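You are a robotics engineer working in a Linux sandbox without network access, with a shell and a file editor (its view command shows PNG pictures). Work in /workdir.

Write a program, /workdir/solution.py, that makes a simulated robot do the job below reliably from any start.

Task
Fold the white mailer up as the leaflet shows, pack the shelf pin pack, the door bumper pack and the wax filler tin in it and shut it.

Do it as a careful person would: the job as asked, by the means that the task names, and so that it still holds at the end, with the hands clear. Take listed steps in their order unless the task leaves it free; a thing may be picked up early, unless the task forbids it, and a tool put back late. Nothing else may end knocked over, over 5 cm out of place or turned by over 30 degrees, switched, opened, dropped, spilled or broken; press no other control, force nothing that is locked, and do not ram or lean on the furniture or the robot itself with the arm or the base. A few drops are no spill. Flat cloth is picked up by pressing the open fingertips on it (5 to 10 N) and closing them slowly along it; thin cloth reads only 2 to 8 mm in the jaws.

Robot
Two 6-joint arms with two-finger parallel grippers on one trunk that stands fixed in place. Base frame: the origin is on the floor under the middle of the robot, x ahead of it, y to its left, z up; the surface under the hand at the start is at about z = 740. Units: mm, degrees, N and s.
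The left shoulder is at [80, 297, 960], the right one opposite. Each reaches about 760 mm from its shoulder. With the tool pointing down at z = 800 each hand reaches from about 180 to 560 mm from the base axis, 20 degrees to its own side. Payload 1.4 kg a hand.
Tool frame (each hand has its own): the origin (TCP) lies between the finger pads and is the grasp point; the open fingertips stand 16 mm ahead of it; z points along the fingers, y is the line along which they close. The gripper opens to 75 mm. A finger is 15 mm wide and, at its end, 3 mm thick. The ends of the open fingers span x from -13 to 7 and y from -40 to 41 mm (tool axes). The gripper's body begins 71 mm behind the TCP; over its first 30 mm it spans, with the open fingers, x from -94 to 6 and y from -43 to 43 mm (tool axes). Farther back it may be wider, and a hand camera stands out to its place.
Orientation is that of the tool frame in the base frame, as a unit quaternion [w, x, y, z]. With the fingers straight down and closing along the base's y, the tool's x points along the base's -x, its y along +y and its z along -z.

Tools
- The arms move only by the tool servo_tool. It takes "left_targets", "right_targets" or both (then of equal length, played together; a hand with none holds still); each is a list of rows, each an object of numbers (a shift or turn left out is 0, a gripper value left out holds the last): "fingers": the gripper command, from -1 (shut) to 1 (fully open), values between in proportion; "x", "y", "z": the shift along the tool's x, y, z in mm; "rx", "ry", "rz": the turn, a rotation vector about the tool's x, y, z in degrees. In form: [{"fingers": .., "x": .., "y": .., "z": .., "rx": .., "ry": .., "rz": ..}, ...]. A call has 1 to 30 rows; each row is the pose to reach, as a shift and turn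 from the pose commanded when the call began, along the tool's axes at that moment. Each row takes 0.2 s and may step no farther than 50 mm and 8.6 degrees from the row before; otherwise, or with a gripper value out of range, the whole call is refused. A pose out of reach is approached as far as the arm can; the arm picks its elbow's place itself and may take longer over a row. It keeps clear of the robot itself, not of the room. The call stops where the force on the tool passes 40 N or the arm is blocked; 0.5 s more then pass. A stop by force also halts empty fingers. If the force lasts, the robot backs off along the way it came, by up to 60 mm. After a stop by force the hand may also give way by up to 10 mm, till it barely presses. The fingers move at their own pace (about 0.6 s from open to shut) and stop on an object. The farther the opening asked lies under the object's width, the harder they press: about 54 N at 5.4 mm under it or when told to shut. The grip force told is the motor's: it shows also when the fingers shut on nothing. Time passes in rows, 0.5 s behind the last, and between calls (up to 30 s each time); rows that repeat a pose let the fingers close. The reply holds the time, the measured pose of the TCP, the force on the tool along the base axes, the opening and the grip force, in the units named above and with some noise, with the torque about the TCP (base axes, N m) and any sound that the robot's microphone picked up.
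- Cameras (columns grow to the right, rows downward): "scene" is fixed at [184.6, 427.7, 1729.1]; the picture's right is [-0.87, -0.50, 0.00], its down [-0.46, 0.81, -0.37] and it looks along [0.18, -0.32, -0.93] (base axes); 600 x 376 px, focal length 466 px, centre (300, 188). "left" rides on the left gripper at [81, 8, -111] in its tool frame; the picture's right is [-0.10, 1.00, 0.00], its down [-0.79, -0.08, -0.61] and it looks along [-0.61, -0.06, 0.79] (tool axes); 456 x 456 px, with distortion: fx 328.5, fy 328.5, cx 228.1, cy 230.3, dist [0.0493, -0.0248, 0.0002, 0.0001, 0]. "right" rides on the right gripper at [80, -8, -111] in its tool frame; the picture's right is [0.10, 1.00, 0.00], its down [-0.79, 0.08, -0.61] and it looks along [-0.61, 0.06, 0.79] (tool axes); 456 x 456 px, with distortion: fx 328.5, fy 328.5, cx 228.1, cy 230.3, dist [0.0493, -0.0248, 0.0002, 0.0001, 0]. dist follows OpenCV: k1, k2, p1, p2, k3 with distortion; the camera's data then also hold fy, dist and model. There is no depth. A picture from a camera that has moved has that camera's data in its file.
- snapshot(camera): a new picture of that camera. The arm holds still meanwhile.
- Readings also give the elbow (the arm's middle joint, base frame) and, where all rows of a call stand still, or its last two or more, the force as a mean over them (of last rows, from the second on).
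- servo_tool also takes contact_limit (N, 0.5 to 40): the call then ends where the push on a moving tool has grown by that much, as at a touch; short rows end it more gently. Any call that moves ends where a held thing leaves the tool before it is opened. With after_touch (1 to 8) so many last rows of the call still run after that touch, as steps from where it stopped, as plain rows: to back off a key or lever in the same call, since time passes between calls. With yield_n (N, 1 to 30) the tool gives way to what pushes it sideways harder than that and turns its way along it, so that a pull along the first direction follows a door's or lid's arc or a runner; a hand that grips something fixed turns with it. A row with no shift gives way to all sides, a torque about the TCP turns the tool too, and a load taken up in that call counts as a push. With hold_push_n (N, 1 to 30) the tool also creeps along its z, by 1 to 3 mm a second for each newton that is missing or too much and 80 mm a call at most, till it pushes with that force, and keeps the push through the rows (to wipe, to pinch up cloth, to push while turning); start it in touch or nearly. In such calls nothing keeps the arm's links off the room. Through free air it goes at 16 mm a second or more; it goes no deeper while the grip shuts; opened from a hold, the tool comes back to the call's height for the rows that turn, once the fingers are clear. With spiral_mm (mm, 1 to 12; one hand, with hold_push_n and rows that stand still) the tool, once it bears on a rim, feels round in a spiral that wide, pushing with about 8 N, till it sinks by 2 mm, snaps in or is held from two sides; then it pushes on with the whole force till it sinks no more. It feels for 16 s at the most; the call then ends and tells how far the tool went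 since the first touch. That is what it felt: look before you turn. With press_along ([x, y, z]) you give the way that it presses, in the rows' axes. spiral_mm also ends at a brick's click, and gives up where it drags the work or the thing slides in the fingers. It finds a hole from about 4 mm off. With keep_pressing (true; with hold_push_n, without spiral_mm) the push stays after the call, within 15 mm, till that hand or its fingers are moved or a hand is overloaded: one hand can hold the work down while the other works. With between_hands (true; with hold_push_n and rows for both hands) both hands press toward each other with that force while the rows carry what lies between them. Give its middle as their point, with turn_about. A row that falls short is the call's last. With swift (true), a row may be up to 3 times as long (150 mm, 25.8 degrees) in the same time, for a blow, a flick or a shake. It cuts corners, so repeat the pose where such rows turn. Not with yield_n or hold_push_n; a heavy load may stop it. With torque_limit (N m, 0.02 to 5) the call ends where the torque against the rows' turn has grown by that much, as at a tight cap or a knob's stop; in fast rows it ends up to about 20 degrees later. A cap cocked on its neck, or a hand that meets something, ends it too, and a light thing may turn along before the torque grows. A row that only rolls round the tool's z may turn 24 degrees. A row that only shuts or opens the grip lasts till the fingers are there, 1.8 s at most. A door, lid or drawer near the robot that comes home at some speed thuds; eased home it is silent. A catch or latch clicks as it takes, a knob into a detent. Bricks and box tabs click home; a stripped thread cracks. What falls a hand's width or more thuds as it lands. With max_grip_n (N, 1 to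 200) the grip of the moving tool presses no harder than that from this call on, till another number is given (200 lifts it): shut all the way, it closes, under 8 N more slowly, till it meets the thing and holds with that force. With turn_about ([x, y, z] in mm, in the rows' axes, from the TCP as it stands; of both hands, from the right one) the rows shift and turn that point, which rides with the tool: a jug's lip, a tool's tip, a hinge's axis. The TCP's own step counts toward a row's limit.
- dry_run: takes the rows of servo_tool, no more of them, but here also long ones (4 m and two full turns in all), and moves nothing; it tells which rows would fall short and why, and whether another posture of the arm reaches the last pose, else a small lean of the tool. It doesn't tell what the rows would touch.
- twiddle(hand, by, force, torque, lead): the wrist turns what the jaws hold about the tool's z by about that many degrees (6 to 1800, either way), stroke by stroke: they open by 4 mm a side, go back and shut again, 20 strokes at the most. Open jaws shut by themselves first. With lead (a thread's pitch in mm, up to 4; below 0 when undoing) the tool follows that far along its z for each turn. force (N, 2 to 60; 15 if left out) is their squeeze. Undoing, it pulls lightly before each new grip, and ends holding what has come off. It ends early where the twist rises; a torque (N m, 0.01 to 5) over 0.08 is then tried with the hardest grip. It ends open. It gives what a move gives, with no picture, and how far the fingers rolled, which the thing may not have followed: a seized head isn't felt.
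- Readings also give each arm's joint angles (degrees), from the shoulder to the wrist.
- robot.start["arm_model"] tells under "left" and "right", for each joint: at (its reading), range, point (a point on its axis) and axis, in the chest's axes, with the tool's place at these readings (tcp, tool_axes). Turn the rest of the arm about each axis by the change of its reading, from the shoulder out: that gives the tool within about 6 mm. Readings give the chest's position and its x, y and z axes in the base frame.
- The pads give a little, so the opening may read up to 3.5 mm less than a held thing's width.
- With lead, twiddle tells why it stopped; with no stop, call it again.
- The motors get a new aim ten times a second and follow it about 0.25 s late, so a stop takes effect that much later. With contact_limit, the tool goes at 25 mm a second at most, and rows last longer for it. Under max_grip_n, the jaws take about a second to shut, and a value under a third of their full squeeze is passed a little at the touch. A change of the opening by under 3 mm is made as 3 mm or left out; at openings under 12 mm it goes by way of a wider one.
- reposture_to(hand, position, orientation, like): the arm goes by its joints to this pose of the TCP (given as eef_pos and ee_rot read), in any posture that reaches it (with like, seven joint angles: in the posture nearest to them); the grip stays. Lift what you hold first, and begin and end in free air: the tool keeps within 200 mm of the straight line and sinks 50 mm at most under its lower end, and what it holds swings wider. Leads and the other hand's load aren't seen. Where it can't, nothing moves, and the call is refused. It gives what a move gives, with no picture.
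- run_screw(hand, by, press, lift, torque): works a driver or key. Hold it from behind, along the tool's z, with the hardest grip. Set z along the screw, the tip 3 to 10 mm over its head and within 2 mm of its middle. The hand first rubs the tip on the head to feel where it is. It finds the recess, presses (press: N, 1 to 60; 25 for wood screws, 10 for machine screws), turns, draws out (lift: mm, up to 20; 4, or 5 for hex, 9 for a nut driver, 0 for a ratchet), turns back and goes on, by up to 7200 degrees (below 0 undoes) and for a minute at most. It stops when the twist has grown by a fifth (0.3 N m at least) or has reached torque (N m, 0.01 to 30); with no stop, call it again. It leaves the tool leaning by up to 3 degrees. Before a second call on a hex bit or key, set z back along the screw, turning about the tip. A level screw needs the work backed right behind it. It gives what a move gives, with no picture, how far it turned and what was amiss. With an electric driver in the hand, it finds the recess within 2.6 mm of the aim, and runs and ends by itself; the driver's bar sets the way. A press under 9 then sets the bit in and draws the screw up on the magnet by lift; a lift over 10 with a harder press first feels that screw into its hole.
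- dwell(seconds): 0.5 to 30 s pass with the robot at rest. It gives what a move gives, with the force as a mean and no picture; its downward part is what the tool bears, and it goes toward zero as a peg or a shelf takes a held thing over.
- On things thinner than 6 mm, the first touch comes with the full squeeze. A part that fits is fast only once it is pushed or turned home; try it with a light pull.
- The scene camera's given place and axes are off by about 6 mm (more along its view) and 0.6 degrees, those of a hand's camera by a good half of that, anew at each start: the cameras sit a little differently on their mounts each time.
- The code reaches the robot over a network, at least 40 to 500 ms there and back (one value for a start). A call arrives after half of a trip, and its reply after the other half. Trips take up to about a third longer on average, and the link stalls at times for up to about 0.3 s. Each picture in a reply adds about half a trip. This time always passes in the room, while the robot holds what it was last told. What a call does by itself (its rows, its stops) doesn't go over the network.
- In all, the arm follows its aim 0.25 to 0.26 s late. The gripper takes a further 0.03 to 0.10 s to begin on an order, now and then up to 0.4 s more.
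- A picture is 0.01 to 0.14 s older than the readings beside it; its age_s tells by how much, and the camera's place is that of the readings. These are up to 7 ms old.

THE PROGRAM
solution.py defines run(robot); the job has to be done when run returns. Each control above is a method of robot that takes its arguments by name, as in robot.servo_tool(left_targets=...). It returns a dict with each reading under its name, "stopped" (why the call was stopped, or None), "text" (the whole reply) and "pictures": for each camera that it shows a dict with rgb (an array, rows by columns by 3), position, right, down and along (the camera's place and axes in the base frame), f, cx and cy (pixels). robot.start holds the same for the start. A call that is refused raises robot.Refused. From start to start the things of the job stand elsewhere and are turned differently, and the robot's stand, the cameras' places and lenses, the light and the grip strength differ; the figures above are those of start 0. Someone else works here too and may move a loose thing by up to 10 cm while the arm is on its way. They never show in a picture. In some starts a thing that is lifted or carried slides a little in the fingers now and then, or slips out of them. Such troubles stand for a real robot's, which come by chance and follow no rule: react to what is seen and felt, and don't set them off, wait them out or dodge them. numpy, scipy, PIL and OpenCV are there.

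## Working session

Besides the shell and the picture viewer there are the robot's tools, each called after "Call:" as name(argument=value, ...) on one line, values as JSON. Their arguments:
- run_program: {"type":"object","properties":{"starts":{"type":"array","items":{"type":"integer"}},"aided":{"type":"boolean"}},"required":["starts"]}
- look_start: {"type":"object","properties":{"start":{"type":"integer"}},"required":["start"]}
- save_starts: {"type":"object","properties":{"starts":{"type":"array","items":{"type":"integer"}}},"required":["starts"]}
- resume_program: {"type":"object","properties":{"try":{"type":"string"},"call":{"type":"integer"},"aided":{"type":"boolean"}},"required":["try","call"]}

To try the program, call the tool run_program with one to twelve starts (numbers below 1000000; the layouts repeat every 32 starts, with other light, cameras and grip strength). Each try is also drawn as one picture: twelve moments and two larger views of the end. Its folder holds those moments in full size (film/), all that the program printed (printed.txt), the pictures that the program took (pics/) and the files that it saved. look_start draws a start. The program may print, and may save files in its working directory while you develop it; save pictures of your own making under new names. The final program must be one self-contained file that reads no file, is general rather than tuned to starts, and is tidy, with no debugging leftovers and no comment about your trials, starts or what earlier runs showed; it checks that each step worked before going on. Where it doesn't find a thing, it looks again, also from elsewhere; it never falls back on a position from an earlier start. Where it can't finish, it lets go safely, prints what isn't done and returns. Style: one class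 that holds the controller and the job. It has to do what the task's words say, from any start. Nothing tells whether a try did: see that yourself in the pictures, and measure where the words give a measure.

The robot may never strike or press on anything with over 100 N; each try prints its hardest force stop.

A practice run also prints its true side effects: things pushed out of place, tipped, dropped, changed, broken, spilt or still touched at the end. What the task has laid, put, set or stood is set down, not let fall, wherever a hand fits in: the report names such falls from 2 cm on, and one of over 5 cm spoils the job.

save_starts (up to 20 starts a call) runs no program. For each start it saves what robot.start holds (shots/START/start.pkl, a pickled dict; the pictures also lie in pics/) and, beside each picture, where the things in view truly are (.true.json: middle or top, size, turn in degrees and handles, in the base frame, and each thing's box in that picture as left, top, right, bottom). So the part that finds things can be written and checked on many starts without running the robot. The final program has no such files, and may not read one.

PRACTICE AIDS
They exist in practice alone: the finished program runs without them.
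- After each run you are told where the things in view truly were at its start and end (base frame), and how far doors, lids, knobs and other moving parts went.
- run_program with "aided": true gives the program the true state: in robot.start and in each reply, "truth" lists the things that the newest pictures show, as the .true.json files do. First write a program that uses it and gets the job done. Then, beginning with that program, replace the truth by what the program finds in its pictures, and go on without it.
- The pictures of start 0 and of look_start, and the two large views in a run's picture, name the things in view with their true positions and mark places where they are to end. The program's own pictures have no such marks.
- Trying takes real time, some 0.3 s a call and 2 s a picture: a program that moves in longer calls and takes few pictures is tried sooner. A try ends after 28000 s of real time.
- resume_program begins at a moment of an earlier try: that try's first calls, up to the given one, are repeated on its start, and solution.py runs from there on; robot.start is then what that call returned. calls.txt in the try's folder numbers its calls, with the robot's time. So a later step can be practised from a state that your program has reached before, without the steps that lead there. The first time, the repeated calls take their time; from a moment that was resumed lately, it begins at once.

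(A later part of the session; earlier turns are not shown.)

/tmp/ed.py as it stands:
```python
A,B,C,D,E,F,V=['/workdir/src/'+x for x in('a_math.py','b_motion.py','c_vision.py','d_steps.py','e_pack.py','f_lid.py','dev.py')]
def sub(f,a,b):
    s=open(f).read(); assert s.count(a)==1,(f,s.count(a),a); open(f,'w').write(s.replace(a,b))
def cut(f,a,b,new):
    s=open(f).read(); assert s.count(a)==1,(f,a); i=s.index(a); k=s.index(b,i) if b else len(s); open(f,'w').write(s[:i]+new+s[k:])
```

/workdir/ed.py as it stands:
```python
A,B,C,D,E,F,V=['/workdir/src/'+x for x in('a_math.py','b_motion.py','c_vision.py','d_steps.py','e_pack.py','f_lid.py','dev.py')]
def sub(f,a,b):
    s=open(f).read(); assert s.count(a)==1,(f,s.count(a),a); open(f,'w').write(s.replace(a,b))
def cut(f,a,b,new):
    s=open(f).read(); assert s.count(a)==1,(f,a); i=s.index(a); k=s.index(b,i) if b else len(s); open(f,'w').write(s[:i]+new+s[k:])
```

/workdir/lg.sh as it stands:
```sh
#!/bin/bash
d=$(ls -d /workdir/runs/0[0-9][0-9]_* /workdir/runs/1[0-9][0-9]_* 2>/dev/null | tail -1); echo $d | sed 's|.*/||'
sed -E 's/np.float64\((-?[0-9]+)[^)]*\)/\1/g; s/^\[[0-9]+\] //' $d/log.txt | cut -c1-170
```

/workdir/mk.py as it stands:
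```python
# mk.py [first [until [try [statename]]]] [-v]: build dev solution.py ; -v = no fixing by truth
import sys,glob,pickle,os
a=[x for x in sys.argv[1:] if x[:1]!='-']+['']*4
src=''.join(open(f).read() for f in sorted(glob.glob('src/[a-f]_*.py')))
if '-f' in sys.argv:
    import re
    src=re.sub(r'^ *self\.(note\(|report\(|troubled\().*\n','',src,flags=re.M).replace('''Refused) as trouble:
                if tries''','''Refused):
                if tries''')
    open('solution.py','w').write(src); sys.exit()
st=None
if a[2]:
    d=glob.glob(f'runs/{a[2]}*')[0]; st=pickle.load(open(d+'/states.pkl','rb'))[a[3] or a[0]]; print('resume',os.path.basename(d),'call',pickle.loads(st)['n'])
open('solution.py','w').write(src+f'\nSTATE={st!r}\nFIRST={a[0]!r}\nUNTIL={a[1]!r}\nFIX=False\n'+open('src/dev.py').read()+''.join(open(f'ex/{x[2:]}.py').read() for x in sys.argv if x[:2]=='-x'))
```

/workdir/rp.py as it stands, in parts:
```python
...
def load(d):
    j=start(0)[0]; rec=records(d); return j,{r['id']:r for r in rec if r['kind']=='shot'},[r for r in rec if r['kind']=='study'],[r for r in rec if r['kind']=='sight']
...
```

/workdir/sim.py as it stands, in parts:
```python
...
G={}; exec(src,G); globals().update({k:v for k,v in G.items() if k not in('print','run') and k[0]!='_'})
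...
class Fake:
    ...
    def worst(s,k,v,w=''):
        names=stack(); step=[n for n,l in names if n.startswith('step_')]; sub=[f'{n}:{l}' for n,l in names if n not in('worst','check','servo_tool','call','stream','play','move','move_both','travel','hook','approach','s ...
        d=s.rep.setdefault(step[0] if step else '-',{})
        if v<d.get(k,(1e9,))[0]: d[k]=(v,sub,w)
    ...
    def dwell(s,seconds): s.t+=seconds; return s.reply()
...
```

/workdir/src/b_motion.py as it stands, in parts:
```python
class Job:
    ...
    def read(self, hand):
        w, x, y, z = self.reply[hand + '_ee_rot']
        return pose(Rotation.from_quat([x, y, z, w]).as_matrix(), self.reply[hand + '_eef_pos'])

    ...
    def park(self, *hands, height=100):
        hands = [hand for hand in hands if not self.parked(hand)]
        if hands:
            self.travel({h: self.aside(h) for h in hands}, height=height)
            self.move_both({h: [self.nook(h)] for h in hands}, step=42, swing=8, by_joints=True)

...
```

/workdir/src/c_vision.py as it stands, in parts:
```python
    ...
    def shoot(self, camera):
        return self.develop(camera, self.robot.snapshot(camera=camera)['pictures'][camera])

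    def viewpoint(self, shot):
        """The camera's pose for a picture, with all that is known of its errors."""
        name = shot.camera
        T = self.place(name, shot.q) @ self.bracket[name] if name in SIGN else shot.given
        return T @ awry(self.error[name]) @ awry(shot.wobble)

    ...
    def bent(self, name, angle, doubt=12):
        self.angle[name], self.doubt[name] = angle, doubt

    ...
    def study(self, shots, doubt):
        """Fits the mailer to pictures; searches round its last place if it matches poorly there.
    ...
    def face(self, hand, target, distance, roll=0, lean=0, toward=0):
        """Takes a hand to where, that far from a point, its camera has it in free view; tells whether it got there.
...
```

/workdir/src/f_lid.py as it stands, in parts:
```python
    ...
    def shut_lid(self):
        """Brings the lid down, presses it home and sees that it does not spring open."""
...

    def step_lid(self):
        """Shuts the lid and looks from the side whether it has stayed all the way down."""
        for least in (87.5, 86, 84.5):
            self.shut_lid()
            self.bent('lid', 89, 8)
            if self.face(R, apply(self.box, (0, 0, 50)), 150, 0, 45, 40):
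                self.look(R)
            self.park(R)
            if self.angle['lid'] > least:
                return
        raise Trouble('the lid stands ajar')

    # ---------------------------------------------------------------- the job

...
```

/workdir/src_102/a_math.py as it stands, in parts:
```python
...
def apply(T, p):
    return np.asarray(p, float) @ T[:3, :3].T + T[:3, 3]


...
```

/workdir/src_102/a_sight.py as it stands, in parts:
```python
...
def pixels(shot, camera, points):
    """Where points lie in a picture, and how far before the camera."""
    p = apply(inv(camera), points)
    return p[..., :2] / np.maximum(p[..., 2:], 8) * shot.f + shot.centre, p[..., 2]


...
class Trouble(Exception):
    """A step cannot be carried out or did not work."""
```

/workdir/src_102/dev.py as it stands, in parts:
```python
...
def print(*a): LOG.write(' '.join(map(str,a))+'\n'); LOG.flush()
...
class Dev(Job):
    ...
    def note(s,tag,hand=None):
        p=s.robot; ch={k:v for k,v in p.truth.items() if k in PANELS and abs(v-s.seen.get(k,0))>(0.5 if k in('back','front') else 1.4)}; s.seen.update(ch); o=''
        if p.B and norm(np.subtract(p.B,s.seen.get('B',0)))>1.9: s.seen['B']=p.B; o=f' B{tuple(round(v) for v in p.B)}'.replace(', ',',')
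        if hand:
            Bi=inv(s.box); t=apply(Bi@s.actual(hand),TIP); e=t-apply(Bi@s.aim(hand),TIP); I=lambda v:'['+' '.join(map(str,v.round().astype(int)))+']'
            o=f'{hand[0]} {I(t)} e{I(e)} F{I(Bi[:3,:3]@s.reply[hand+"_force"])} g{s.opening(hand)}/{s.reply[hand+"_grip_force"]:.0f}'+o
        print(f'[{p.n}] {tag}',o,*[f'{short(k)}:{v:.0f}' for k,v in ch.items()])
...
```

View /workdir/v/a.png

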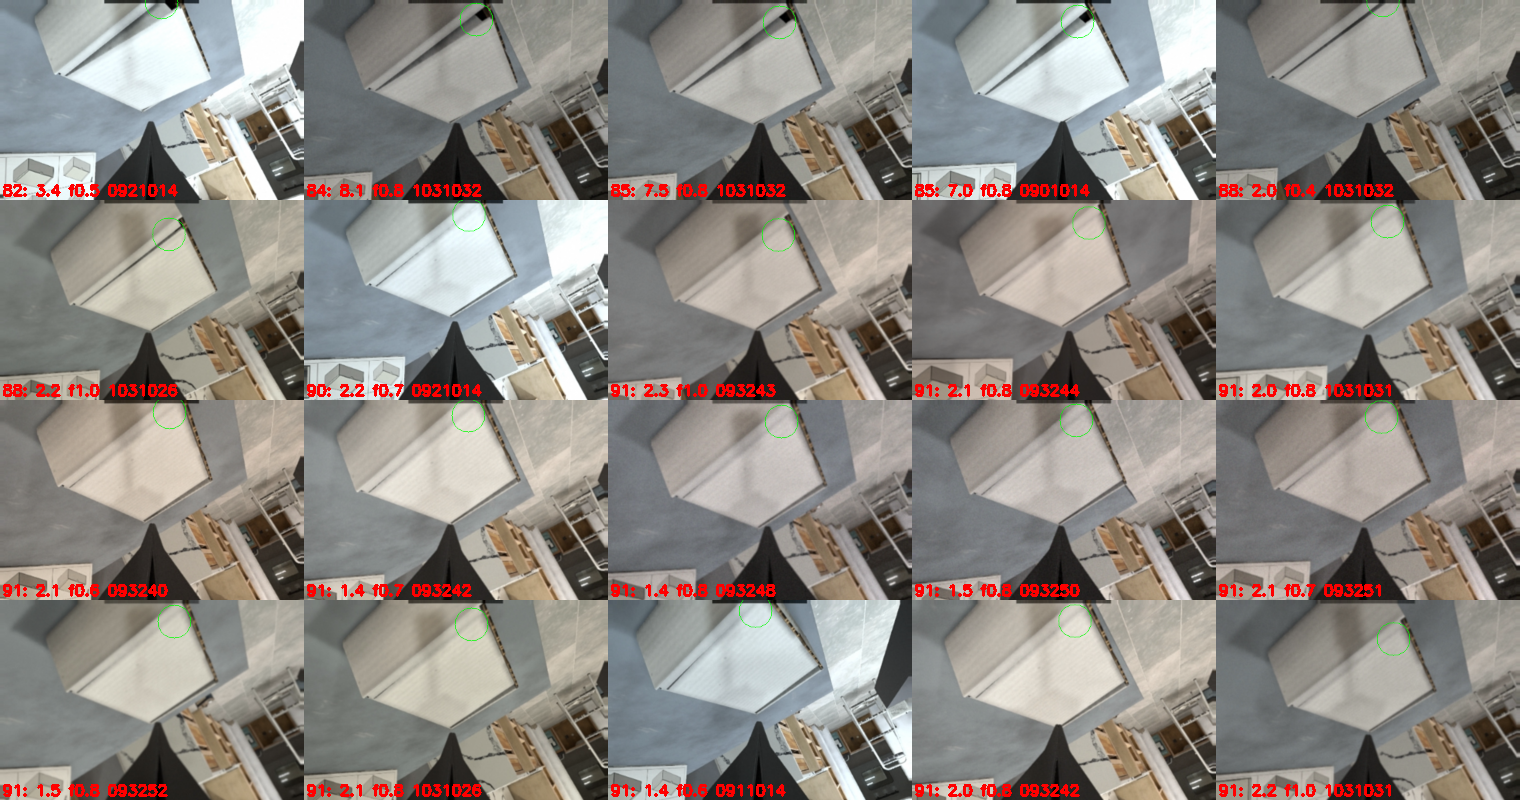

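```bash
cd /workdir && python3 - <<'EOF'
from ed import *
cut(F,'    def step_lid(self):','    # ---------------------------------------------------------------- the job','''    def lid_gap(self):
        """Looks from the side at the front corner; tells the width of the dark hole that a raised lid leaves there."""
        for distance in (130, 170, 210):
            if self.face(R, apply(self.box, (50, -30, 60)), distance, 0, 45, 40):
                shots = [self.shoot('scene'), self.shoot(R)]
                self.study(shots, 5)
                uv, depth = pixels(shots[1], self.viewpoint(shots[1]), apply(self.box, (82, -48, 70)))
                scale = shots[1].f / depth
                level, free = (cv2.getRectSubPix(picture, (int(44 * scale),) * 2, tuple(uv.tolist()))
                               for picture in (shots[1].rgb.mean(2), shots[1].free))
                if free.mean() > 0.8:
                    dark = np.uint8(level < 0.3 * np.percentile(level, 80)) * free
                    self.note(f'hole {2 * cv2.distanceTransform(np.pad(dark, 1), cv2.DIST_L2, 5).max() / scale:.1f} uv {uv}', R)
                    return 2 * cv2.distanceTransform(np.pad(dark, 1), cv2.DIST_L2, 5).max() / scale
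        raise Trouble("the lid's corner is not to be seen")

    def step_lid(self):
        """Shuts the lid, and presses it again while it is seen to stand ajar."""
        for _ in range(3):
            self.shut_lid()
            gap = self.lid_gap()
            self.park(R)
            if gap < 4.5:
                return
            self.bent('lid', 84, 4)
        raise Trouble('the lid stands ajar')

''')
EOF
cat src/b_motion.py | sed -n 1,300p
```

```text
class Job:
    def __init__(self, robot):
        self.robot = robot
        self.reply = robot.start
        self.bracket = {h: inv(self.read(h)) @ self.given(robot.start['pictures'][h]) for h in SIGN}
        self.error = {'scene': np.zeros(6), L: np.zeros(18), R: np.zeros(18)}   # of camera, joints and shoulder
        self.stand = {h: self.footing(h) for h in SIGN}
        self.sent = {h: self.read(h) for h in SIGN}       # the pose that the robot was last told
        self.q = {h: self.joints(h) for h in SIGN}        # the joint angles last aimed at
        self.way = {h: np.zeros(6) for h in SIGN}         # the way that each joint last went
        self.trim = {h: np.zeros(6) for h in SIGN}
        self.force = {h: np.zeros(3) for h in SIGN}       # what each hand is to press with ...
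        self.contact = {h: TIP for h in SIGN}             # ... at this point of the tool
        self.gap = {h: 75.0 for h in SIGN}
        self.told = dict.fromkeys(SIGN)                   # the opening that the robot was last told
        self.heard = ''
        self.bench = (385, 170, -90)                      # where both hands reach the mailer best
        self.box = flat(*self.bench)
        self.angle = dict.fromkeys(PANELS, 0.0)
        self.doubt = {}                                   # how far off the angle of each bent flap may be
        self.things = {}                                  # name: (x, y, yaw) of what is still to be packed
        self.bumps = []                                   # outlines of places where a finger could not get down
        self.load = None                                  # the thing in the right hand and the pose that took it
        self.near = self.far = self.left = self.right = 0     # how far the table is known to be free

    # ---------------------------------------------------------------- arms

    def read(self, hand):
        w, x, y, z = self.reply[hand + '_ee_rot']
        return pose(Rotation.from_quat([x, y, z, w]).as_matrix(), self.reply[hand + '_eef_pos'])

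    def joints(self, hand, read=None):
        """The joint angles behind the play in the gears, for a pose as the motors tell it."""
        q = inverse(hand, self.read(hand) if read is None else read)[0]
        return q - BACKLASH * np.clip(2 * (inverse(hand, self.sent[hand])[0] - q) / STICTION, -1, 1)

    def footing(self, hand):
        """Where the arm truly stands. Its errors are counted about the tool's home, as they cancel there."""
        told, bent = (forward(hand, HOME + offset)[:3, 3] for offset in (0, self.error[hand][6:12]))
        return shift(*told) @ awry(self.error[hand][12:]) @ ry(-0.65) @ shift(*-bent)

    def limbs(self, hand, q):
        """True frames of the joints and of the tool."""
        return self.stand[hand] @ links(hand, HOME + GEARING * (q - HOME) + self.error[hand][6:12])

    def place(self, hand, q):
        return self.limbs(hand, q)[-1]

    def reach(self, hand, T):
        """Joint angles that truly give a tool pose, and how much room is left to any limit of the arm."""
        q, room = inverse(hand, inv(self.stand[hand]) @ T)
        q = HOME + (q - HOME - self.error[hand][6:12]) / GEARING
        return q, min(room, (q - LIMITS[:, 0]).min(), (LIMITS[:, 1] - q).min())

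    def actual(self, hand):
        return self.place(hand, self.joints(hand))

    def aim(self, hand):
        return self.place(hand, self.q[hand])

    def opening(self, hand):
        return self.reply[hand + '_finger_gap']

    def solve(self, hand, T):
        """Joint angles for a tool pose. At the edge of the reach the tool leans a little about its fingertips."""
        tip = apply(T, TIP)
        pivot = shift(*tip) @ rz(heading(tip[:2] - (60, 300 * SIGN[hand])))
        for lean in sorted(range(-14, 15), key=abs):
            q, room = self.reach(hand, pivot @ ry(lean) @ inv(pivot) @ T)
            if room >= 1:
                return q
        raise Trouble(f'the {hand} hand cannot reach {tip.round()}')

    def choose(self, hand, options, poses, room=6, over=0):
        """The first option whose poses the hand reaches with room to spare and with its body
        that much over the table, else the roomiest."""
        return max(options, key=lambda option: min(
            room, *(min(self.reach(hand, T)[1], headroom(T) - over) for T in poses(*option))))

    def play(self, paths, gaps=None, forces=None, **options):
        """Runs paths of joint angles. The aims lead the soft joints by their friction
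        and by what it takes to press with the wanted force."""
        aims, fingers = {}, {}
        for hand, path in paths.items():
            before = self.force[hand]
            after = np.array((forces or {}).get(hand, before), float)
            aims[hand] = [inverse(hand, self.sent[hand])[0]]
            for i, q in enumerate(path):
                last = self.force[hand]
                self.force[hand] = before + (after - before) * min(1, (i + 1) / np.clip(len(path) - 1, 1, 3))
                self.way[hand] = np.clip(self.way[hand] + (q - self.q[hand]) / 0.2, -1, 1)
                self.q[hand] = q
                J = jacobian(hand, q, self.contact[hand])
                give = np.degrees(np.r_[self.force[hand] @ J[:, :3], min(last, self.force[hand], key=norm) @ J[:, 3:]] / STIFFNESS)
                aim = q + STICTION * self.way[hand] + self.trim[hand] + give
                for _ in range(20 if norm(give) else 0):  # the robot takes no aim in its bench or far from the tool
                    far = norm((forward(hand, aim) - forward(hand, q))[:3, 3]) > 128
                    if not far and clearance({hand: aim}) > 4:
                        break
                    aim -= give / 20 * np.repeat([far, 1], 3)
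                aims[hand].append(np.clip(aim, LIMITS[:, 0] + 1, LIMITS[:, 1] - 1))
            wanted = (gaps or {}).get(hand)
            fingers[hand] = np.broadcast_to(self.gap[hand] if wanted is None else wanted, len(path))
            self.gap[hand] = fingers[hand][-1]
        self.stream([{h: (forward(h, aims[h][i + 1]), fingers[h][i]) for h in paths}
                     for i in range(len(path))], options)

    def stream(self, rows, options):
        """Sends rows of {hand: (pose, opening)} in as many calls as it takes. A stop makes both
        hands forget their aims; after a harmless one they take them up again."""
        idle, repeated = {h: (self.sent[h], self.gap[h]) for h in SIGN if h not in rows[0]}, False
        for _ in range(40):
            fine, before = [], self.sent
            for row in rows:
                steps = [inv(before[h]) @ T for h, (T, _) in row.items()]
                n = int(max(max(norm(D[:3, 3]) / 45, norm(turn_of(D)) / 8.2) for D in steps)) + 1
                fine += [{h: (blend(before[h], T, (i + 1) / n), gap) for h, (T, gap) in row.items()} for i in range(n)]
                before = {h: T for h, (T, _) in row.items()}
            targets = {}
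            for row in fine[:30]:
                for hand, (T, gap) in row.items():
                    D = inv(self.sent[hand]) @ T
                    values = dict(zip(('x', 'y', 'z', 'rx', 'ry', 'rz'), map(float, [*D[:3, 3], *turn_of(D)])))
                    if hand not in idle and (gap != self.told[hand] or 'max_grip_n' in options):
                        values['fingers'], self.told[hand] = float(np.clip(gap / 37.5 - 1, -1, 1)), gap
                    targets.setdefault(hand + '_targets', []).append(values)
            self.reply = self.robot.servo_tool(**targets, **options)
            self.heard += self.reply.get('heard', '')
            stopped = self.reply['stopped']
            short = [hand for hand in SIGN if any(hand in key and 'out of reach' in key for key in self.reply)]
            done = min(30, len(fine))
            self.sent.update({hand: T for hand, (T, _) in fine[done - 1].items()})
            lost = list(SIGN) if stopped else short
            self.sent.update({hand: self.read(hand) for hand in lost})
            self.told.update(dict.fromkeys(lost))
            for hand in short:
                self.anchor(hand)
            astray = [h for h in short if repeated or norm((self.actual(h) - self.aim(h))[:3, 3]) > 25]
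            if astray or (stopped and 'left the tool' not in stopped):
                for hand in lost:
                    self.q[hand], self.force[hand] = self.joints(hand), np.zeros(3)
                raise Trouble(f'the {astray[0]} arm cannot take a pose' if astray else stopped)
            rows = fine[done:]
            if short:                                     # the hand has got there, and only its aim is lost
                rows, repeated = fine[-1:] * 3, True
            elif stopped:
                found = re.search(r'row (\d+)', stopped)
                rows = fine[min(int(found[1]) if found else done, len(fine) - 1):]
            if stopped:
                rows = [{**idle, **row} for row in rows]
                options = {key: value for key, value in options.items() if key != 'max_grip_n'}
            if not rows:
                return
        raise Trouble('a move does not come to its end')

    def anchor(self, hand):
        """Sets the robot's aim to where the hand is, as there is no telling it after a row that fell short."""
        with suppress(self.robot.Refused):
            self.reply = self.robot.reposture_to(hand=hand, position=self.reply[hand + '_eef_pos'],
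                                                 orientation=self.reply[hand + '_ee_rot'],
                                                 like=self.reply[hand + '_joint angles'])

    def move_both(self, goals, gaps=None, forces=None, step=30, swing=6, by_joints=False, wait=0, **options):
        """Leads each hand through its list of poses; an opening may be given for each pose."""
        gaps = gaps or {}
        paths, fingers = {h: [] for h in goals}, {h: [] for h in goals}
        at, opening = {h: self.aim(h) for h in goals}, dict(self.gap)
        for k in range(len(next(iter(goals.values())))):
            def between(h, t):
                if by_joints:
                    return self.place(h, (1 - t) * self.reach(h, at[h])[0] + t * self.solve(h, goals[h][k]))
                return blend(at[h], goals[h][k], t)

            parts = [inv(between(h, i / 4)) @ between(h, (i + 1) / 4) for h in goals for i in range(4)]
            n = int(4 * max(max(norm(D[:3, 3]) / step, norm(turn_of(D)) / swing) for D in parts) - 1e-3) + 1
            for h in goals:
                paths[h] += [self.solve(h, between(h, (i + 1) / n)) for i in range(n)]
                if np.ndim(gaps.get(h)):
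                    fingers[h] += list(np.linspace(opening[h], gaps[h][k], n + 1)[1:])
                    opening[h] = gaps[h][k]
                else:
                    fingers[h] += [self.gap[h] if gaps.get(h) is None else gaps[h]] * n
                at[h] = goals[h][k]
        self.play({h: p + p[-1:] * wait for h, p in paths.items()},
                  {h: f + f[-1:] * wait for h, f in fingers.items()}, forces, **options)

    def move(self, hand, poses, gap=None, force=None, **options):
        self.move_both({hand: poses if isinstance(poses, list) else [poses]}, {hand: gap},
                       None if force is None else {hand: force}, **options)

    def press(self, hand, down, rows=4):
        self.play({hand: [self.q[hand]] * rows}, forces={hand: (0, 0, -down)})

    def fingers(self, hand, gap, rows=2, **options):
        self.play({hand: [self.q[hand]] * rows}, {hand: gap}, **options)

    def dwell(self, seconds):
        """A crease that is held for a while keeps more of its bend."""
        self.reply = self.robot.dwell(seconds=seconds)
        self.heard += self.reply.get('heard', '')

    def grip(self, hand, newtons):
        """Shuts the fingers where they are and tells the opening."""
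        self.fingers(hand, 0, rows=4, max_grip_n=newtons)
        return self.opening(hand)

    def settle(self, hand):
        """Works off what is left of the hand's error in free air."""
        for _ in range(2):
            if norm(apply(self.actual(hand), TIP) - apply(self.aim(hand), TIP)) < 1.2:
                return
            error = self.q[hand] - self.joints(hand)
            slack = inverse(hand, self.sent[hand])[0] - self.joints(hand)
            self.way[hand] = np.where(abs(error) > 0.08, np.sign(error), np.clip(slack / STICTION, -1, 1))
            self.trim[hand] += np.where(error * slack > 0, np.clip(slack - STICTION * self.way[hand], -1, 1)
                                        * (abs(slack) > STICTION), 0)
            self.play({hand: [self.q[hand]]})

    def relax(self, hand):
        """Aims the hand at where it is, so that it no longer strains at what it touches."""
        self.q[hand], self.way[hand], self.trim[hand] = self.joints(hand), np.zeros(6), np.zeros(6)
        self.play({hand: [self.q[hand]] * 2}, forces={hand: (0, 0, 0)})

    def close_in(self, goals, most):
        """Moves the aims on by what the loaded fingertips fall short of their goals."""
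        for _ in range(2):
            lag = {h: apply(T, TIP) - apply(self.actual(h), TIP) for h, T in goals.items()}
            self.move_both({h: [shift(*np.clip(lag[h], -np.array(most), most)) @ self.aim(h)] for h in goals}, step=8, wait=1)

    def raised(self, T, height):
        return shift(z=max(0, TABLE + height - apply(T, TIP)[2])) @ T

    def travel(self, goals, gaps=None, height=100, **options):
        """Takes hands up to a height, across and down to their goals; round by their own
        sides where the direct way is too narrow."""
        for hand in goals:
            self.trim[hand], self.contact[hand] = np.zeros(6), TIP
        if any(norm(self.force[h]) or apply(self.aim(h), TIP)[2] < TABLE + height - 5 for h in goals):
            self.move_both({h: [self.raised(self.aim(h), height)] for h in goals}, forces={h: (0, 0, 0) for h in goals})
        stops = {h: [self.raised(T, height), T] for h, T in goals.items()}
        over = {h: self.solve(h, stops[h][0]) for h in goals}
        room = [clearance({**self.q, **{h: (1 - t) * self.q[h] + t * over[h] for h in goals}}) for t in np.linspace(0, 1, 15)]
        if min(room) < min(room[0], room[-1], 8) - 3 or any(self.parked(h) for h in goals):
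            stops = {h: [self.aside(h)] + stops[h] for h in goals}
        self.move_both(stops, gaps, step=42, swing=8, by_joints=True, wait=2, **options)

    def aside(self, hand):
        return shift(270, 400 * SIGN[hand], TABLE + 200) @ tool(180)

    def nook(self, hand):
        """Where a hand waits: swung out so far that the arm hides nothing from the scene camera."""
        shoulder = shift(60, 300 * SIGN[hand])
        return shoulder @ rz({L: 70, R: -30}[hand]) @ inv(shoulder) @ self.aside(hand)

    def parked(self, hand):
        return norm((self.aim(hand) - self.nook(hand))[:3, 3]) < 20

    def park(self, *hands, height=100):
        hands = [hand for hand in hands if not self.parked(hand)]
        if hands:
            self.travel({h: self.aside(h) for h in hands}, height=height)
            self.move_both({h: [self.nook(h)] for h in hands}, step=42, swing=8, by_joints=True)

    # ---------------------------------------------------------------- the mailer's geometry

    def hinge(self, name, angle=None, box=None):
        """Frame of a panel's crease."""
        parent, frame, _ = PANELS[name]
        if parent is None:
            return (self.box if box is None else box) @ frame
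        return self.panel(parent, angle, box) @ frame

    def panel(self, name, angle=None, box=None):
        return self.hinge(name, angle, box) @ ry(-(angle or self.angle)[name])

    def touches(self, hand, postures, margin):
        """Whether an arm comes that near to a raised flap in any of these postures."""
        balls = [spheres(hand, self.limbs(hand, q)) for q in postures]
        middles, radii = np.vstack([p for p, _ in balls]), np.hstack([r + margin for _, r in balls])
        for name, (_, _, outline) in PANELS.items():
            frame = self.panel(name)
            p = apply(inv(frame), middles)
            beyond = np.maximum(0, np.maximum(np.min(outline, 0) - p[:, :2], p[:, :2] - np.max(outline, 0)))
            if frame[2, 2] < 0.99 and (np.hypot(norm(beyond), p[:, 2]) < radii).any():
                return True
        return False

    def across(self, H, x, z, tilt, along=0, lean=0, aside=0):
        """Tool pose that closes across the crease H. The point `aside` from the middle of the
        fingertips toward the crease's parent lies at (x, z), and `along` farther from the robot
        than the crease's origin. The body tilts over the parent and leans toward the robot."""
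        away = np.sign(H[0, 1] - H[1, 1] / 3)
        return H @ shift(x, along * away, z) @ ry(-tilt) @ shift(aside) @ tool(-90 * away, lean, -90 * away)
```

```bash
cd /workdir && cat src/dev.py && cat simall.sh && wc -l sim.py && cat ex/watch.py ex/lidt.py
```

```text
Job.STEPS=['calibrate','clear','turn','front','carry','front_ears','crease_sides','back_ears','left_side','right_side','pack','wings','tuck','lid']
FIRST=FIRST or 'calibrate'
import sys, pickle, traceback, builtins, time
np.set_printoptions(precision=1,suppress=True,linewidth=200)
LOG=open('log.txt','w')
def print(*a): LOG.write(' '.join(map(str,a))+'\n'); LOG.flush()
REC=open('rec.pkl','wb')
def tname(n):
    n=n[13:].replace(' wall top',' top').replace(' wall','').replace('lid wing','wing').replace(' flap','')
    return n
def short(n): return ''.join(w[0] for w in n.split()) if ' ' in n else n
class Proxy:
    def __init__(s,r,n): s.r=r; s.n=n; s.start=r.start; s.Refused=r.Refused; s.truth={}; s.age={}; s.B=None; s.eat(r.start)
    def eat(s,r):
        for t in r.get('truth',[]):
            if 'now' in t and t['name'].startswith('white mailer '): s.truth[tname(t['name'])]=t['now']; s.age[tname(t['name'])]=s.n
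            if t['name']=='white mailer': s.B=(*t['centre'][:2],t['yaw'],t['tilt'])
            if not t['name'].startswith('white'): s.truth[t['name']]=t
    def __getattr__(s,name):
        def call(**k):
            r=getattr(s.r,name)(**k); s.n+=1; s.eat(r)
            if r.get('stopped') or r.get('heard'): print(f'  [{s.n}] !!',(r.get('stopped') or '')[:70],r.get('heard',''))
            for key in r:
                if 'out of reach' in key: print(f'  [{s.n}] !! SHORT',key[:5],r[key][:110])
            return r
        return call
class Dev(Job):
    seen={}; bias=None
    def note(s,tag,hand=None):
        p=s.robot; ch={k:v for k,v in p.truth.items() if k in PANELS and abs(v-s.seen.get(k,0))>(0.5 if k in('back','front') else 1.4)}; s.seen.update(ch); o=''
        if p.B and norm(np.subtract(p.B,s.seen.get('B',0)))>1.9: s.seen['B']=p.B; o=f' B{tuple(round(v) for v in p.B)}'.replace(', ',',')
        if hand:
            Bi=inv(s.box); t=apply(Bi@s.actual(hand),TIP); e=t-apply(Bi@s.aim(hand),TIP); I=lambda v:'['+' '.join(map(str,v.round().astype(int)))+']'
            o=f'{hand[0]} {I(t)} e{I(e)} F{I(Bi[:3,:3]@s.reply[hand+"_force"])} g{s.opening(hand)}/{s.reply[hand+"_grip_force"]:.0f}'+o
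        print(f'[{p.n}] {tag}',o,*[f'{short(k)}:{v:.0f}' for k,v in ch.items()])
    def report(s):
        if s.robot.B: print('   items',*[f"{k[:4]} {apply(inv(flat(*s.robot.B[:3])),t['centre']).round()} {wrap(t['yaw']-s.robot.B[2]):.0f} t{t['tilt']}" for k,t in s.robot.truth.items() if k in SIZES])
    def troubled(s,t):
        print(f'  [{s.robot.n}] TROUBLE',str(t)[:110],'@',' '.join(f'{f.name}:{f.lineno}' for f in traceback.extract_tb(t.__traceback__)[::-1] if f.name not in('stream','play','move','move_both','attempt','<listcomp>')))
        for c in ('scene',L,R): s.shoot(c)
        s.note('then',L); s.note('then',R)
    def keepit(s,**k): pickle.dump(k,REC); REC.flush()
    def develop(s,cam,p):
        shot=Job.develop(s,cam,p); r=s.robot; shot.id=(r.n,cam)
        s.keepit(kind='shot',id=shot.id,cam=cam,p={**p,'rgb':cv2.imencode('.jpg',np.asarray(p['rgb']),[1,97,0x7,0x111111])[1]},reply={k:v for k,v in s.reply.items() if k not in('pictures','truth','text')},
            sent=dict(s.sent),truth=dict(r.truth),B=r.B,box=s.box,angle=dict(s.angle),bracket=s.bracket,error=s.error)
        return shot
    def study(s,shots,doubt):
        p=s.robot; before=dict(s.doubt); fresh={k:v for k,v in p.truth.items() if k in PANELS and p.age.get(k,-9)>=p.n-len(shots)}; box0=s.box
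        who=[f.name for f in traceback.extract_stack()[::-1] if f.name not in('study','look','measure','approach')][0]
        s.keepit(kind='study',ids=[x.id for x in shots],box=s.box,angle=dict(s.angle),doubt=before,arg=doubt,truth=fresh,B=p.B,error=s.error,bias=s.bias,who=who)
        t0=time.process_time(); o=''
        try: share=Job.study(s,shots,doubt); o+=f'{share:.2f}'
        except Trouble:
            if not (FIX and p.B): raise
            o+='LOST'
        if p.B:
            e=unflat(s.box)-p.B[:3]-(0 if s.bias is None else s.bias); e[2]=wrap(e[2]); o+=f' e{e}' if abs(e).max()>2 else ''
            if FIX and s.bias is not None and (abs(e)>(6,6,2.5)).any(): s.box=flat(*(p.B[:3]+s.bias)); o+=' FIXBOX'
        for k in PANELS:
            d=s.angle[k]-fresh.get(k,s.angle[k])
            if before.get(k,0)>4 or abs(d)>3: o+=f' {short(k)}={s.angle[k]:.0f}({d:+.0f}~{s.doubt.get(k,0):.0f})'+'?'*(k not in fresh)
            if FIX and k in before and abs(d)>5 and not (s.doubt[k]>4 and who in('pinch_up','stand_up','twist_in','raise_back')): s.angle[k]=fresh[k]; o+='FIX'
        s.note(f'look {who} {o}'+(f' {time.process_time()-t0:.0f}s' if time.process_time()-t0>3 else ''))
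        return share
    def sight(s,name,shots,middle=(480,-40),span=360):
        p=s.robot; s.keepit(kind='sight',name=name,ids=[x.id for x in shots],middle=middle,span=span,box=s.box,angle=dict(s.angle),truth=p.truth.get(name),error=s.error,bias=s.bias)
        ok=Job.sight(s,name,shots,middle,span); t=p.truth.get(name); o=''
        if ok and t:
            b=np.zeros(3) if s.bias is None else s.bias; tr=np.array([*t['centre'][:2],t.get('yaw',0)])+b; e=s.things[name]-tr; e[2]=wrap(2*e[2])/2*(name!=TIN); o=f'e{e.round()}'
            if FIX and abs(e).max()>20: s.things[name]=tuple(tr); o+=' FIX'
        print(f'[{p.n}] sight {name[:4]}',np.round(s.things[name]) if ok else 'NONE',o); return ok
    def calibrate(s):
        shots=Job.calibrate(s)
        if s.robot.B: s.bias=unflat(s.box)-s.robot.B[:3]; s.bias[2]=0
        print('  bias',s.bias,'L',s.error[L][6:12],'R',s.error[R][6:12],'edge',s.table_edge(shots)); return shots
    def table_side(s,shots):
        y=Job.table_side(s,shots); print('  side',y); return y
def run(robot):
    st=pickle.loads(STATE) if STATE else None
    p=Proxy(robot,st['n'] if st else 0)
    if st: p.start={**robot.start,'pictures':{h:robot.snapshot(camera=h)['pictures'][h] for h in SIGN}}; p.n+=2
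    j=Dev(p); states={}
    if st: j.__dict__.update(st['job']); p.truth={**st['truth'],**p.truth}; p.B=p.B or st['B']; Dev.seen=dict(st['truth'])
    def keep(name):
        states[name]=pickle.dumps(dict(n=p.n,job={k:v for k,v in j.__dict__.items() if k not in('robot','reply','found')},truth=p.truth,B=p.B)); pickle.dump(states,open('states.pkl','wb'))
    steps=Job.STEPS[Job.STEPS.index(FIRST):]
    try:
        for name in steps:
            keep(name); print(f'== {name} [{p.n}] t={j.reply["time_s"]:.0f}')
            if name==UNTIL: break
            j.attempt(getattr(j,'step_'+name),j.recover)
        else: keep('end'); print(f'== end [{p.n}] t={j.reply["time_s"]:.0f}')
    except Exception:
        print('  File '+' < '.join(f'{f.name}:{f.lineno}' for f in traceback.extract_tb(sys.exc_info()[2])[::-1])+'\n'+repr(sys.exc_info()[1]))
    return j
#!/bin/bash
cd /workdir; a=${1:-32}; python3 sim.py $(seq $a $((a+15))) > /tmp/s1 & python3 sim.py $(seq $((a+16)) $((a+31))) > /tmp/s2; wait; cat /tmp/s1 /tmp/s2 | cut -c1-${2:-200} | tr -d "'"
99 sim.py

_run=run
def run(robot):
    j=_run(robot)
    for k in range(3):
        j.robot.dwell(seconds=30); j.face(R, apply(j.box, (0, 0, 50)), 150, 0, 45, 40); j.shoot(R); print('later',j.robot.truth['lid'],j.robot.truth['tuck'])

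def _settle(s,hand,old=Job.settle):
    old(s,hand); Dev.k=getattr(Dev,'k',0)+(hand==L)
    if hand==L and Dev.k==2:
        s.trim[L]+=s.solve(L,shift(z=9)@s.aim(L))-s.q[L]; print('INJ trim',s.trim[L])
Dev.settle=_settle
```

```bash
cd /workdir && cat > ex/watch.py <<'EOF'

_run=run
def run(robot):
    j=_run(robot)
    for k in range(2):
        j.robot.dwell(seconds=30); j.lid_gap(); print('later',j.robot.truth['lid'],j.robot.truth['tuck'])
EOF
python3 mk.py lid '' 103_start1032 -xwatch; sed -n 1,99p sim.py | grep -n "lid\|study\|look" | head -20
```

```text
resume 103_start1032 call 561
71:def study(j,shots,doubt):
87:Dev.shoot,Dev.study,Dev.sight,Dev.calibrate=shoot,study,sight,calibrate
98:        o=[f'{k} {v[0]:.0f} ({v[1]} {v[2]});' for k,v in d.items() if v[0]<LIM[k] and not(k=='panel' and v[1].split(':')[0] in('roll_side','pin','bear','latch','follow','step_lid','carry'))]
```

Call:
resume_program(try="103_start1032", call=561, aided=true)

```text
start 1032: the program ran to its end; ended at 1135 s after 45 calls; force stops 0; side effects: none; picture: runs/105_start1032/film.png
truly, at the start (base frame, mm): white mailer middle [546.0, 96.0, 741.0], turned 24.0 degrees; shelf pin pack middle [578.0, -115.0, 749.0], turned 97.0 degrees; white mailer inside top [544.0, 100.0, 743.0], turned 24.0 degrees; door bumper pack middle [357.0, -129.0, 748.0], turned -51.0 degrees; wax filler tin middle [366.0, -211.0, 749.0], turned -95.0 degrees; white mailer left inner wall middle [365.0, 17.0, 741.0], turned to 0.0 degrees (shut 90.0, open 0.0); white mailer left wall top middle [398.0, 31.0, 741.0], turned to 0.0 degrees (shut 90.0, open 0.0); white mailer left back ear middle [401.0, 134.0, 741.0], turned to 0.0 degrees (shut 90.0, open 0.0); white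 mailer left outer wall middle [431.0, 46.0, 741.0], turned to 0.0 degrees (shut 90.0, open 0.0); white mailer left lid wing middle [374.0, 225.0, 741.0], turned to 0.0 degrees (shut 90.0, open 0.0); black liner middle [500.0, -285.0, 747.0], turned 0.0 degrees; white mailer left front ear middle [475.0, -36.0, 741.0], turned to -0.0 degrees (shut 90.0, open 0.0); black liner middle [500.0, -330.0, 747.0], turned 0.0 degrees; white mailer back wall middle [508.0, 182.0, 741.0], turned to -0.0 degrees (shut 90.0, open 0.0); blue square tile middle [385.0, -400.0, 745.0], turned -90.0 degrees; white mailer lid middle [471.0, 267.0, 741.0], turned to -0.0 degrees (shut 90.0, open 0.0)
truly, at the end (base frame, mm): white mailer right wall top middle [371.0, -50.0, 807.0], turned to 80.8 degrees (shut 90.0, open 0.0); white mailer right front ear middle [337.0, -47.0, 773.0], turned to 89.6 degrees (shut 90.0, open 0.0); white mailer right outer wall middle [371.0, -53.0, 774.0], turned to 89.6 degrees (shut 90.0, open 0.0); white mailer right lid wing middle [372.0, -42.0, 780.0], turned to 89.1 degrees (shut 90.0, open 0.0); white mailer right inner wall middle [371.0, -46.0, 776.0], turned to 98.4 degrees (shut 90.0, open 0.0); white mailer lid middle [380.0, 40.0, 804.0], turned to 91.3 degrees (shut 90.0, open 0.0); white mailer front wall middle [318.0, 45.0, 774.0], turned to 89.4 degrees (shut 90.0, open 0.0); white mailer tuck flap middle [321.0, 45.0, 773.0], turned to 88.3 degrees (shut 90.0, open 0.0); white mailer back wall middle [440.0, 34.0, 774.0], turned to 91.0 degrees (shut 90.0, open 0.0); white mailer left wall top middle [387.0, 129.0, 807.0], turned to 79.7 degrees (shut 90.0, open 0.0); white mailer left lid wing middle [387.0, 121.0, 780.0], turned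 to 90.4 degrees (shut 90.0, open 0.0); white mailer left inner wall middle [387.0, 126.0, 776.0], turned to 99.6 degrees (shut 90.0, open 0.0); white mailer left outer wall middle [387.0, 133.0, 774.0], turned to 89.7 degrees (shut 90.0, open 0.0); black liner middle [500.0, -285.0, 747.0], turned 0.0 degrees; black liner middle [500.0, -330.0, 747.0], turned 0.0 degrees; blue square tile middle [385.0, -400.0, 745.0], turned -90.0 degrees
truly, parts that move: white mailer left inner wall turns from 90 (shut) to 0 (open) degrees: 0 at the start, 0 to 99.6 on the way, 99.6 at the end; white mailer left wall top turns from 90 (shut) to 0 (open) degrees: 0 at the start, 0 to 79.7 on the way, 79.7 at the end; white mailer left back ear turns from 90 (shut) to 0 (open) degrees: 0 at the start, 0 to 0 on the way, 0 at the end; white mailer left outer wall turns from 90 (shut) to 0 (open) degrees: 0 at the start, 0 to 89.7 on the way, 89.7 at the end; white mailer left lid wing turns from 90 (shut) to 0 (open) degrees: 0 at the start, 0 to 90.4 on the way, 90.4 at the end; white mailer left front ear turns from 90 (shut) to 0 (open) degrees: -0 at the start, -0 to -0 on the way, -0 at the end; white mailer back wall turns from 90 (shut) to 0 (open) degrees: -0 at the start, -0 to 91.2 on the way, 91 at the end; white mailer lid turns from 90 (shut) to 0 (open) degrees: -0 at the start, -0 to 91.3 on the way, 91.3 at the end
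```

```bash
cd /workdir && ./lg.sh | cut -c1-170; python3 - <<'EOF'
import glob,cv2,numpy as np
ps=sorted(glob.glob('runs/105_start1032/pics/*_right.png'),key=lambda p:int(p.split('/')[-1].split('_')[0]))[-3:]
cv2.imwrite('v/a.png',np.hstack([cv2.imread(p) for p in ps]))
EOF
```

```text
105_start1032
== lid [563] t=996
(10, 50, -26, 14) l [3 33 215] e[3 5 5] F[2 5 3] g45.2/0 B(375,36,-94,0) lid:6 tuck:50
(12, 72, -12, 15) l [3 25 198] e[3 2 4] F[2 2 2] g56.3/0 lid:10 tuck:68
(12, 90, 0, 15) l [3 23 187] e[3 -1 6] F[0 1 3] g56.3/0 tuck:82
(13, 105, 11, 12) l [4 22 175] e[4 -2 5] F[-1 -1 5] g53.4/0 tuck:99
(15, 118, 23, 6) l [3 22 165] e[3 -1 5] F[0 -3 4] g41.5/0 tuck:113
  [572] !! stopped in row 7 (left hand): the held thing left the tool; the comman 
(18, 127, 35) l [3 28 160] e[3 7 10] F[0 0 4] g33.6/1 lid:9 tuck:122
(18, 130, 36) l [3 28 154] e[3 7 5] F[0 -2 3] g32.5/2 tuck:130
(36, 123, 36) l [2 6 140] e[2 11 6] F[0 1 2] g36.2/2 lid:24
(62, 123, 36) l [5 -26 104] e[5 2 6] F[0 1 2] g36.2/3 lid:55 tuck:126
(74, 110, 36) l [2 -38 74] e[2 -2 -4] F[1 1 2] g41.5/2 lid:75 tuck:110
closed in l [-2 -37 78] e[-2 -6 -6] F[-1 -2 1] g41.2/1 B(378,39,-95,0) tuck:107
released l [-6 -42 83] e[-6 1 -6] F[0 0 0] g56.3/0 tuck:102
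down l [-7 -45 70] e[-6 1 -3] F[0 0 4] g56.3/0 lid:88 tuck:92
pressed l [-8 -45 64] e[-8 1 -9] F[0 -1 14] g56.3/0 lid:91 tuck:88
look shut_lid 0.78 e[ 2.   8.7 -1.1] 
look lid_gap 0.72 e[1.4 4.7 0.5] 
hole 1.7 uv [234.2  81. ] r [137 -32 148] e[-2 -1 -3] F[0 -1 -1] g0.0/2
== end [598] t=1068
look lid_gap 0.70 e[0.9 4.7 0.4] 
hole 1.8 uv [240.5  99.5] r [145 -34 140] e[1 -4 -10] F[0 0 1] g0.0/3
later 91.3 88.3
look lid_gap 0.69 e[1.1 4.6 0.4] 
hole 1.8 uv [238.6 103.2] r [145 -36 138] e[1 -5 -12] F[0 0 0] g0.0/2
later 91.3 88.3
```

View /workdir/v/a.png

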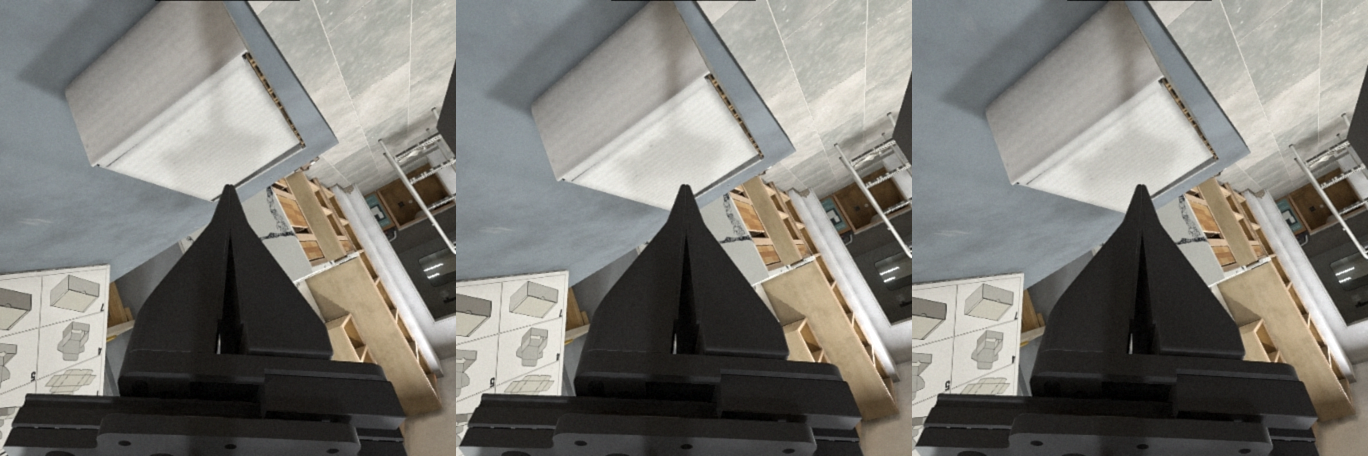

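```bash
cd /workdir && sed -n 55,99p sim.py
```

```text
                assert norm(D[:3,3])<50 and norm(turn_of(D))<8.6,(s.n,D)
                s.T[h]=T
        s.t+=.8+.2*len(k.get('left_targets',k.get('right_targets'))); return s.reply()
    def dwell(s,seconds): s.t+=seconds; return s.reply()
play=Job.play; solve=Job.solve
def solve2(j,h,T):
    q=solve(j,h,T); names=[n for n,l in stack()]
    if 'travel' not in names: f.worst('lean',-norm(turn_of(inv(T)@j.place(h,q))))
    return q
Job.solve=solve2
def hook(j,Q,gaps=None,forces=None,**k):
    f.check(Q,gaps,sys._getframe(1).f_locals.get('by_joints')); play(j,Q,gaps,forces,**k)
Job.play=hook; init=Job.__init__
def init2(j,r): init(j,r); f.T=dict(j.sent); f.job=j
Job.__init__=init2
def shoot(j,c): f.pics+=1; return SimpleNamespace(camera=c)
def study(j,shots,doubt):
    for k in j.doubt: j.doubt[k]=2
    return 0.8
def sight(j,name,*a,**k): t=f.items[name]; j.things[name]=(*t['centre'][:2],t['yaw']); return True
def calibrate(j):
    j.park(L,R); j.box=flat(*f.B0)
    if N>31:
        g=np.random.default_rng(N)
        for h in SIGN: j.error[h][6:12]=np.clip(g.normal(size=6),-1.9,1.9)*(.6,.5,.5,2.8,2.2,3); j.stand[h]=j.footing(h)
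    for h in SIGN: n=len(j.survey(h)); j.park(h); f.worst('views',n)
    return []
def draw(j,name,spot): Job.draw(j,name,spot); f.items[name]['centre']=[*spot,749]; G['print']('DRAW')
Dev.draw=draw
Dev.table_edge=lambda j,shots: f.E
LY=[-185,-235,-235,-185,-185,-185,-185,-185,-335,-285,-335,-285,-185,-285,-185,-185,-235,-285,-235,-285,-335,-135,-235,-235,-285,-285,-185,-235,-285,-135,-285,-185]
Dev.table_side=lambda j,shots: max(-237,LY[N%32]+9)
Dev.shoot,Dev.study,Dev.sight,Dev.calibrate=shoot,study,sight,calibrate
EDGE=pickle.load(open('edge.pkl','rb'))
LIM={'room':0,'lean':-3.5,'clear':3,'table':7,'panel':4,'views':6}
for N in map(int,sys.argv[1:] or [18]):
    th={t['name']:t for g in glob.glob(f'shots/{N%32}/pics/*.true.json') for t in json.load(open(g))['things']}
    if N%32==29: th[TIN]=dict(centre=[360,-20,749],yaw=0,size=[48,48,18])
    f=Fake(pickle.load(open(f'shots/{N%32}/start.pkl','rb')),[*th['white mailer']['centre'][:2],th['white mailer']['yaw']],{k:t for k,t in th.items() if k in SIZES})
    f.E=EDGE[N%32]
    at=G['LOG'].tell(); G['run'](f); t=open('/tmp/simlog%d.txt'%__import__('os').getpid()).read()[at:]
    print(f'#{N}',*[l[:150] for l in t.split('\n') if 'TROUBLE' in l][:1],('FAIL' if 'Trouble' in t else t[t.find('  File'):][-400:]) if '  File' in t else 'ok',round(f.t),'y',round(f.job.bench[1]),'draws',t.count('DRAW'),'fetch',[(w[:4],*[round(float(v)) for v in re.findall(r'-?\d+\.\d+',p)]) for w,p in re.findall(r'fetch (\S+) .*? to (.*?) by',t.replace('float64',''))])
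    for st,d in f.rep.items():
        o=[f'{k} {v[0]:.0f} ({v[1]} {v[2]});' for k,v in d.items() if v[0]<LIM[k] and not(k=='panel' and v[1].split(':')[0] in('roll_side','pin','bear','latch','follow','step_lid','carry'))]
        if o: print(f'   {st[5:]:12}',*o)
```

```bash
cd /workdir && python3 - <<'EOF'
from ed import *
sub('sim.py',"Dev.draw=draw\n","Dev.draw=draw\ndef lid_gap(j):\n    for d in (130,170,210):\n        if j.face(R, apply(j.box, (50, -30, 60)), d, 0, 45, 40): f.worst('views',6 if d==130 else d-300); return 0\n    raise Trouble('no view')\nDev.lid_gap=lid_gap\n")
sub('sim.py',"def lid_gap(j):","apply=G['apply']\ndef lid_gap(j):") if "apply" not in open('sim.py').read().split('class')[0] and 'update(G' not in open('sim.py').read() else None
sub(F,"""                    dark = np.uint8(level < 0.3 * np.percentile(level, 80)) * free
                    self.note(f'hole {2 * cv2.distanceTransform(np.pad(dark, 1), cv2.DIST_L2, 5).max() / scale:.1f} uv {uv}', R)
                    return 2 * cv2.distanceTransform(np.pad(dark, 1), cv2.DIST_L2, 5).max() / scale
""","""                    dark = np.pad(free * (level < 0.3 * np.percentile(level, 80)), 1)
                    return 2 * cv2.distanceTransform(dark, cv2.DIST_L2, 5).max() / scale
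""")
sub(F,"""            gap = self.lid_gap()
""","""            gap = self.lid_gap()
            self.note(f'hole {gap:.1f}', R)
""")
EOF
head -12 sim.py | cut -c1-200; python3 mk.py && time ./simall.sh 32 150 | grep -v "lid  *panel -1\|front_ears *clear -0\|pack *panel 4" | awk '/^#/{printf "%s %s; ",$1,$2; next}{print ""; print}'
```

```text
# kinematic dry run of solution.py: reach, arm/bench clearance, hand body vs table and panels.  sim.py [layouts...]
import sys,pickle,numpy as np,cv2,json,glob
src=open('solution.py').read().replace("LOG=open('log.txt','w')","LOG=open('/tmp/simlog%d.txt','w')"%__import__('os').getpid()).replace("'states.pkl','wb'","'/dev/null','wb'").replace("'rec.pkl','wb'"
G={}; exec(src,G); globals().update({k:v for k,v in G.items() if k not in('print','run') and k[0]!='_'})
BODY=np.array([[x,y,z] for x in(-94,-70,-44,-20,6) for y in(-43,-20,0,20,43) for z in(-71,-101)]+[[-44+32*cos(a),32*sin(a),z] for a in range(0,360,45) for z in(-125,-150,-185)],float)
CAMB=np.array([[81+x,y,-111+z] for x in(-21,21) for y in(-21,0,21) for z in(-18,12)],float)
def fingers(g): return np.array([[x,s*(g/2+t),z] for s in(1,-1) for z,xs,th in((16,(-2,6),2),(-9,(-14,6),7),(-40,(-34,-14,6),14),(-65,(-52,-22,6),20)) for x in xs for t in(0,th)],float)
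def stack():
    f=sys._getframe(1); names=[]
    while f: names.append((f.f_code.co_name,f.f_lineno)); f=f.f_back
    return names
class Fake:
#32 ok; #33 ok; #34 ok; #35 ok; #36 ok; #37 ok; #38 ok; #39 ok; #40 ok; #41 ok; #42 ok; #43 ok; #44 ok; #45 ok; #46 ok; #47 ok; #48 ok; #49 ok; #50 ok; #51 ok; #52 ok; #53 ok; #54 ok; #55 ok; #56 ok; #57 ok; #58 ok; #59 ok; #60 ok; #61 ok; #62 ok; #63 ok; 
real	5m24.880s
user	9m50.509s
sys	0m0.909s
```

```bash
cd /workdir && python3 -c "
import pickle;E=pickle.load(open('edge.pkl','rb'));print({k:round(float(E[k])) for k in range(32)})"; python3 mk.py && rm -rf src_106 && cp -r src src_106
```

```text
{0: 200, 1: 250, 2: 250, 3: 200, 4: 300, 5: 200, 6: 200, 7: 250, 8: 300, 9: 350, 10: 300, 11: 200, 12: 250, 13: 350, 14: 250, 15: 300, 16: 250, 17: 300, 18: 300, 19: 300, 20: 200, 21: 300, 22: 250, 23: 200, 24: 250, 25: 350, 26: 350, 27: 250, 28: 250, 29: 300, 30: 200, 31: 250}
```

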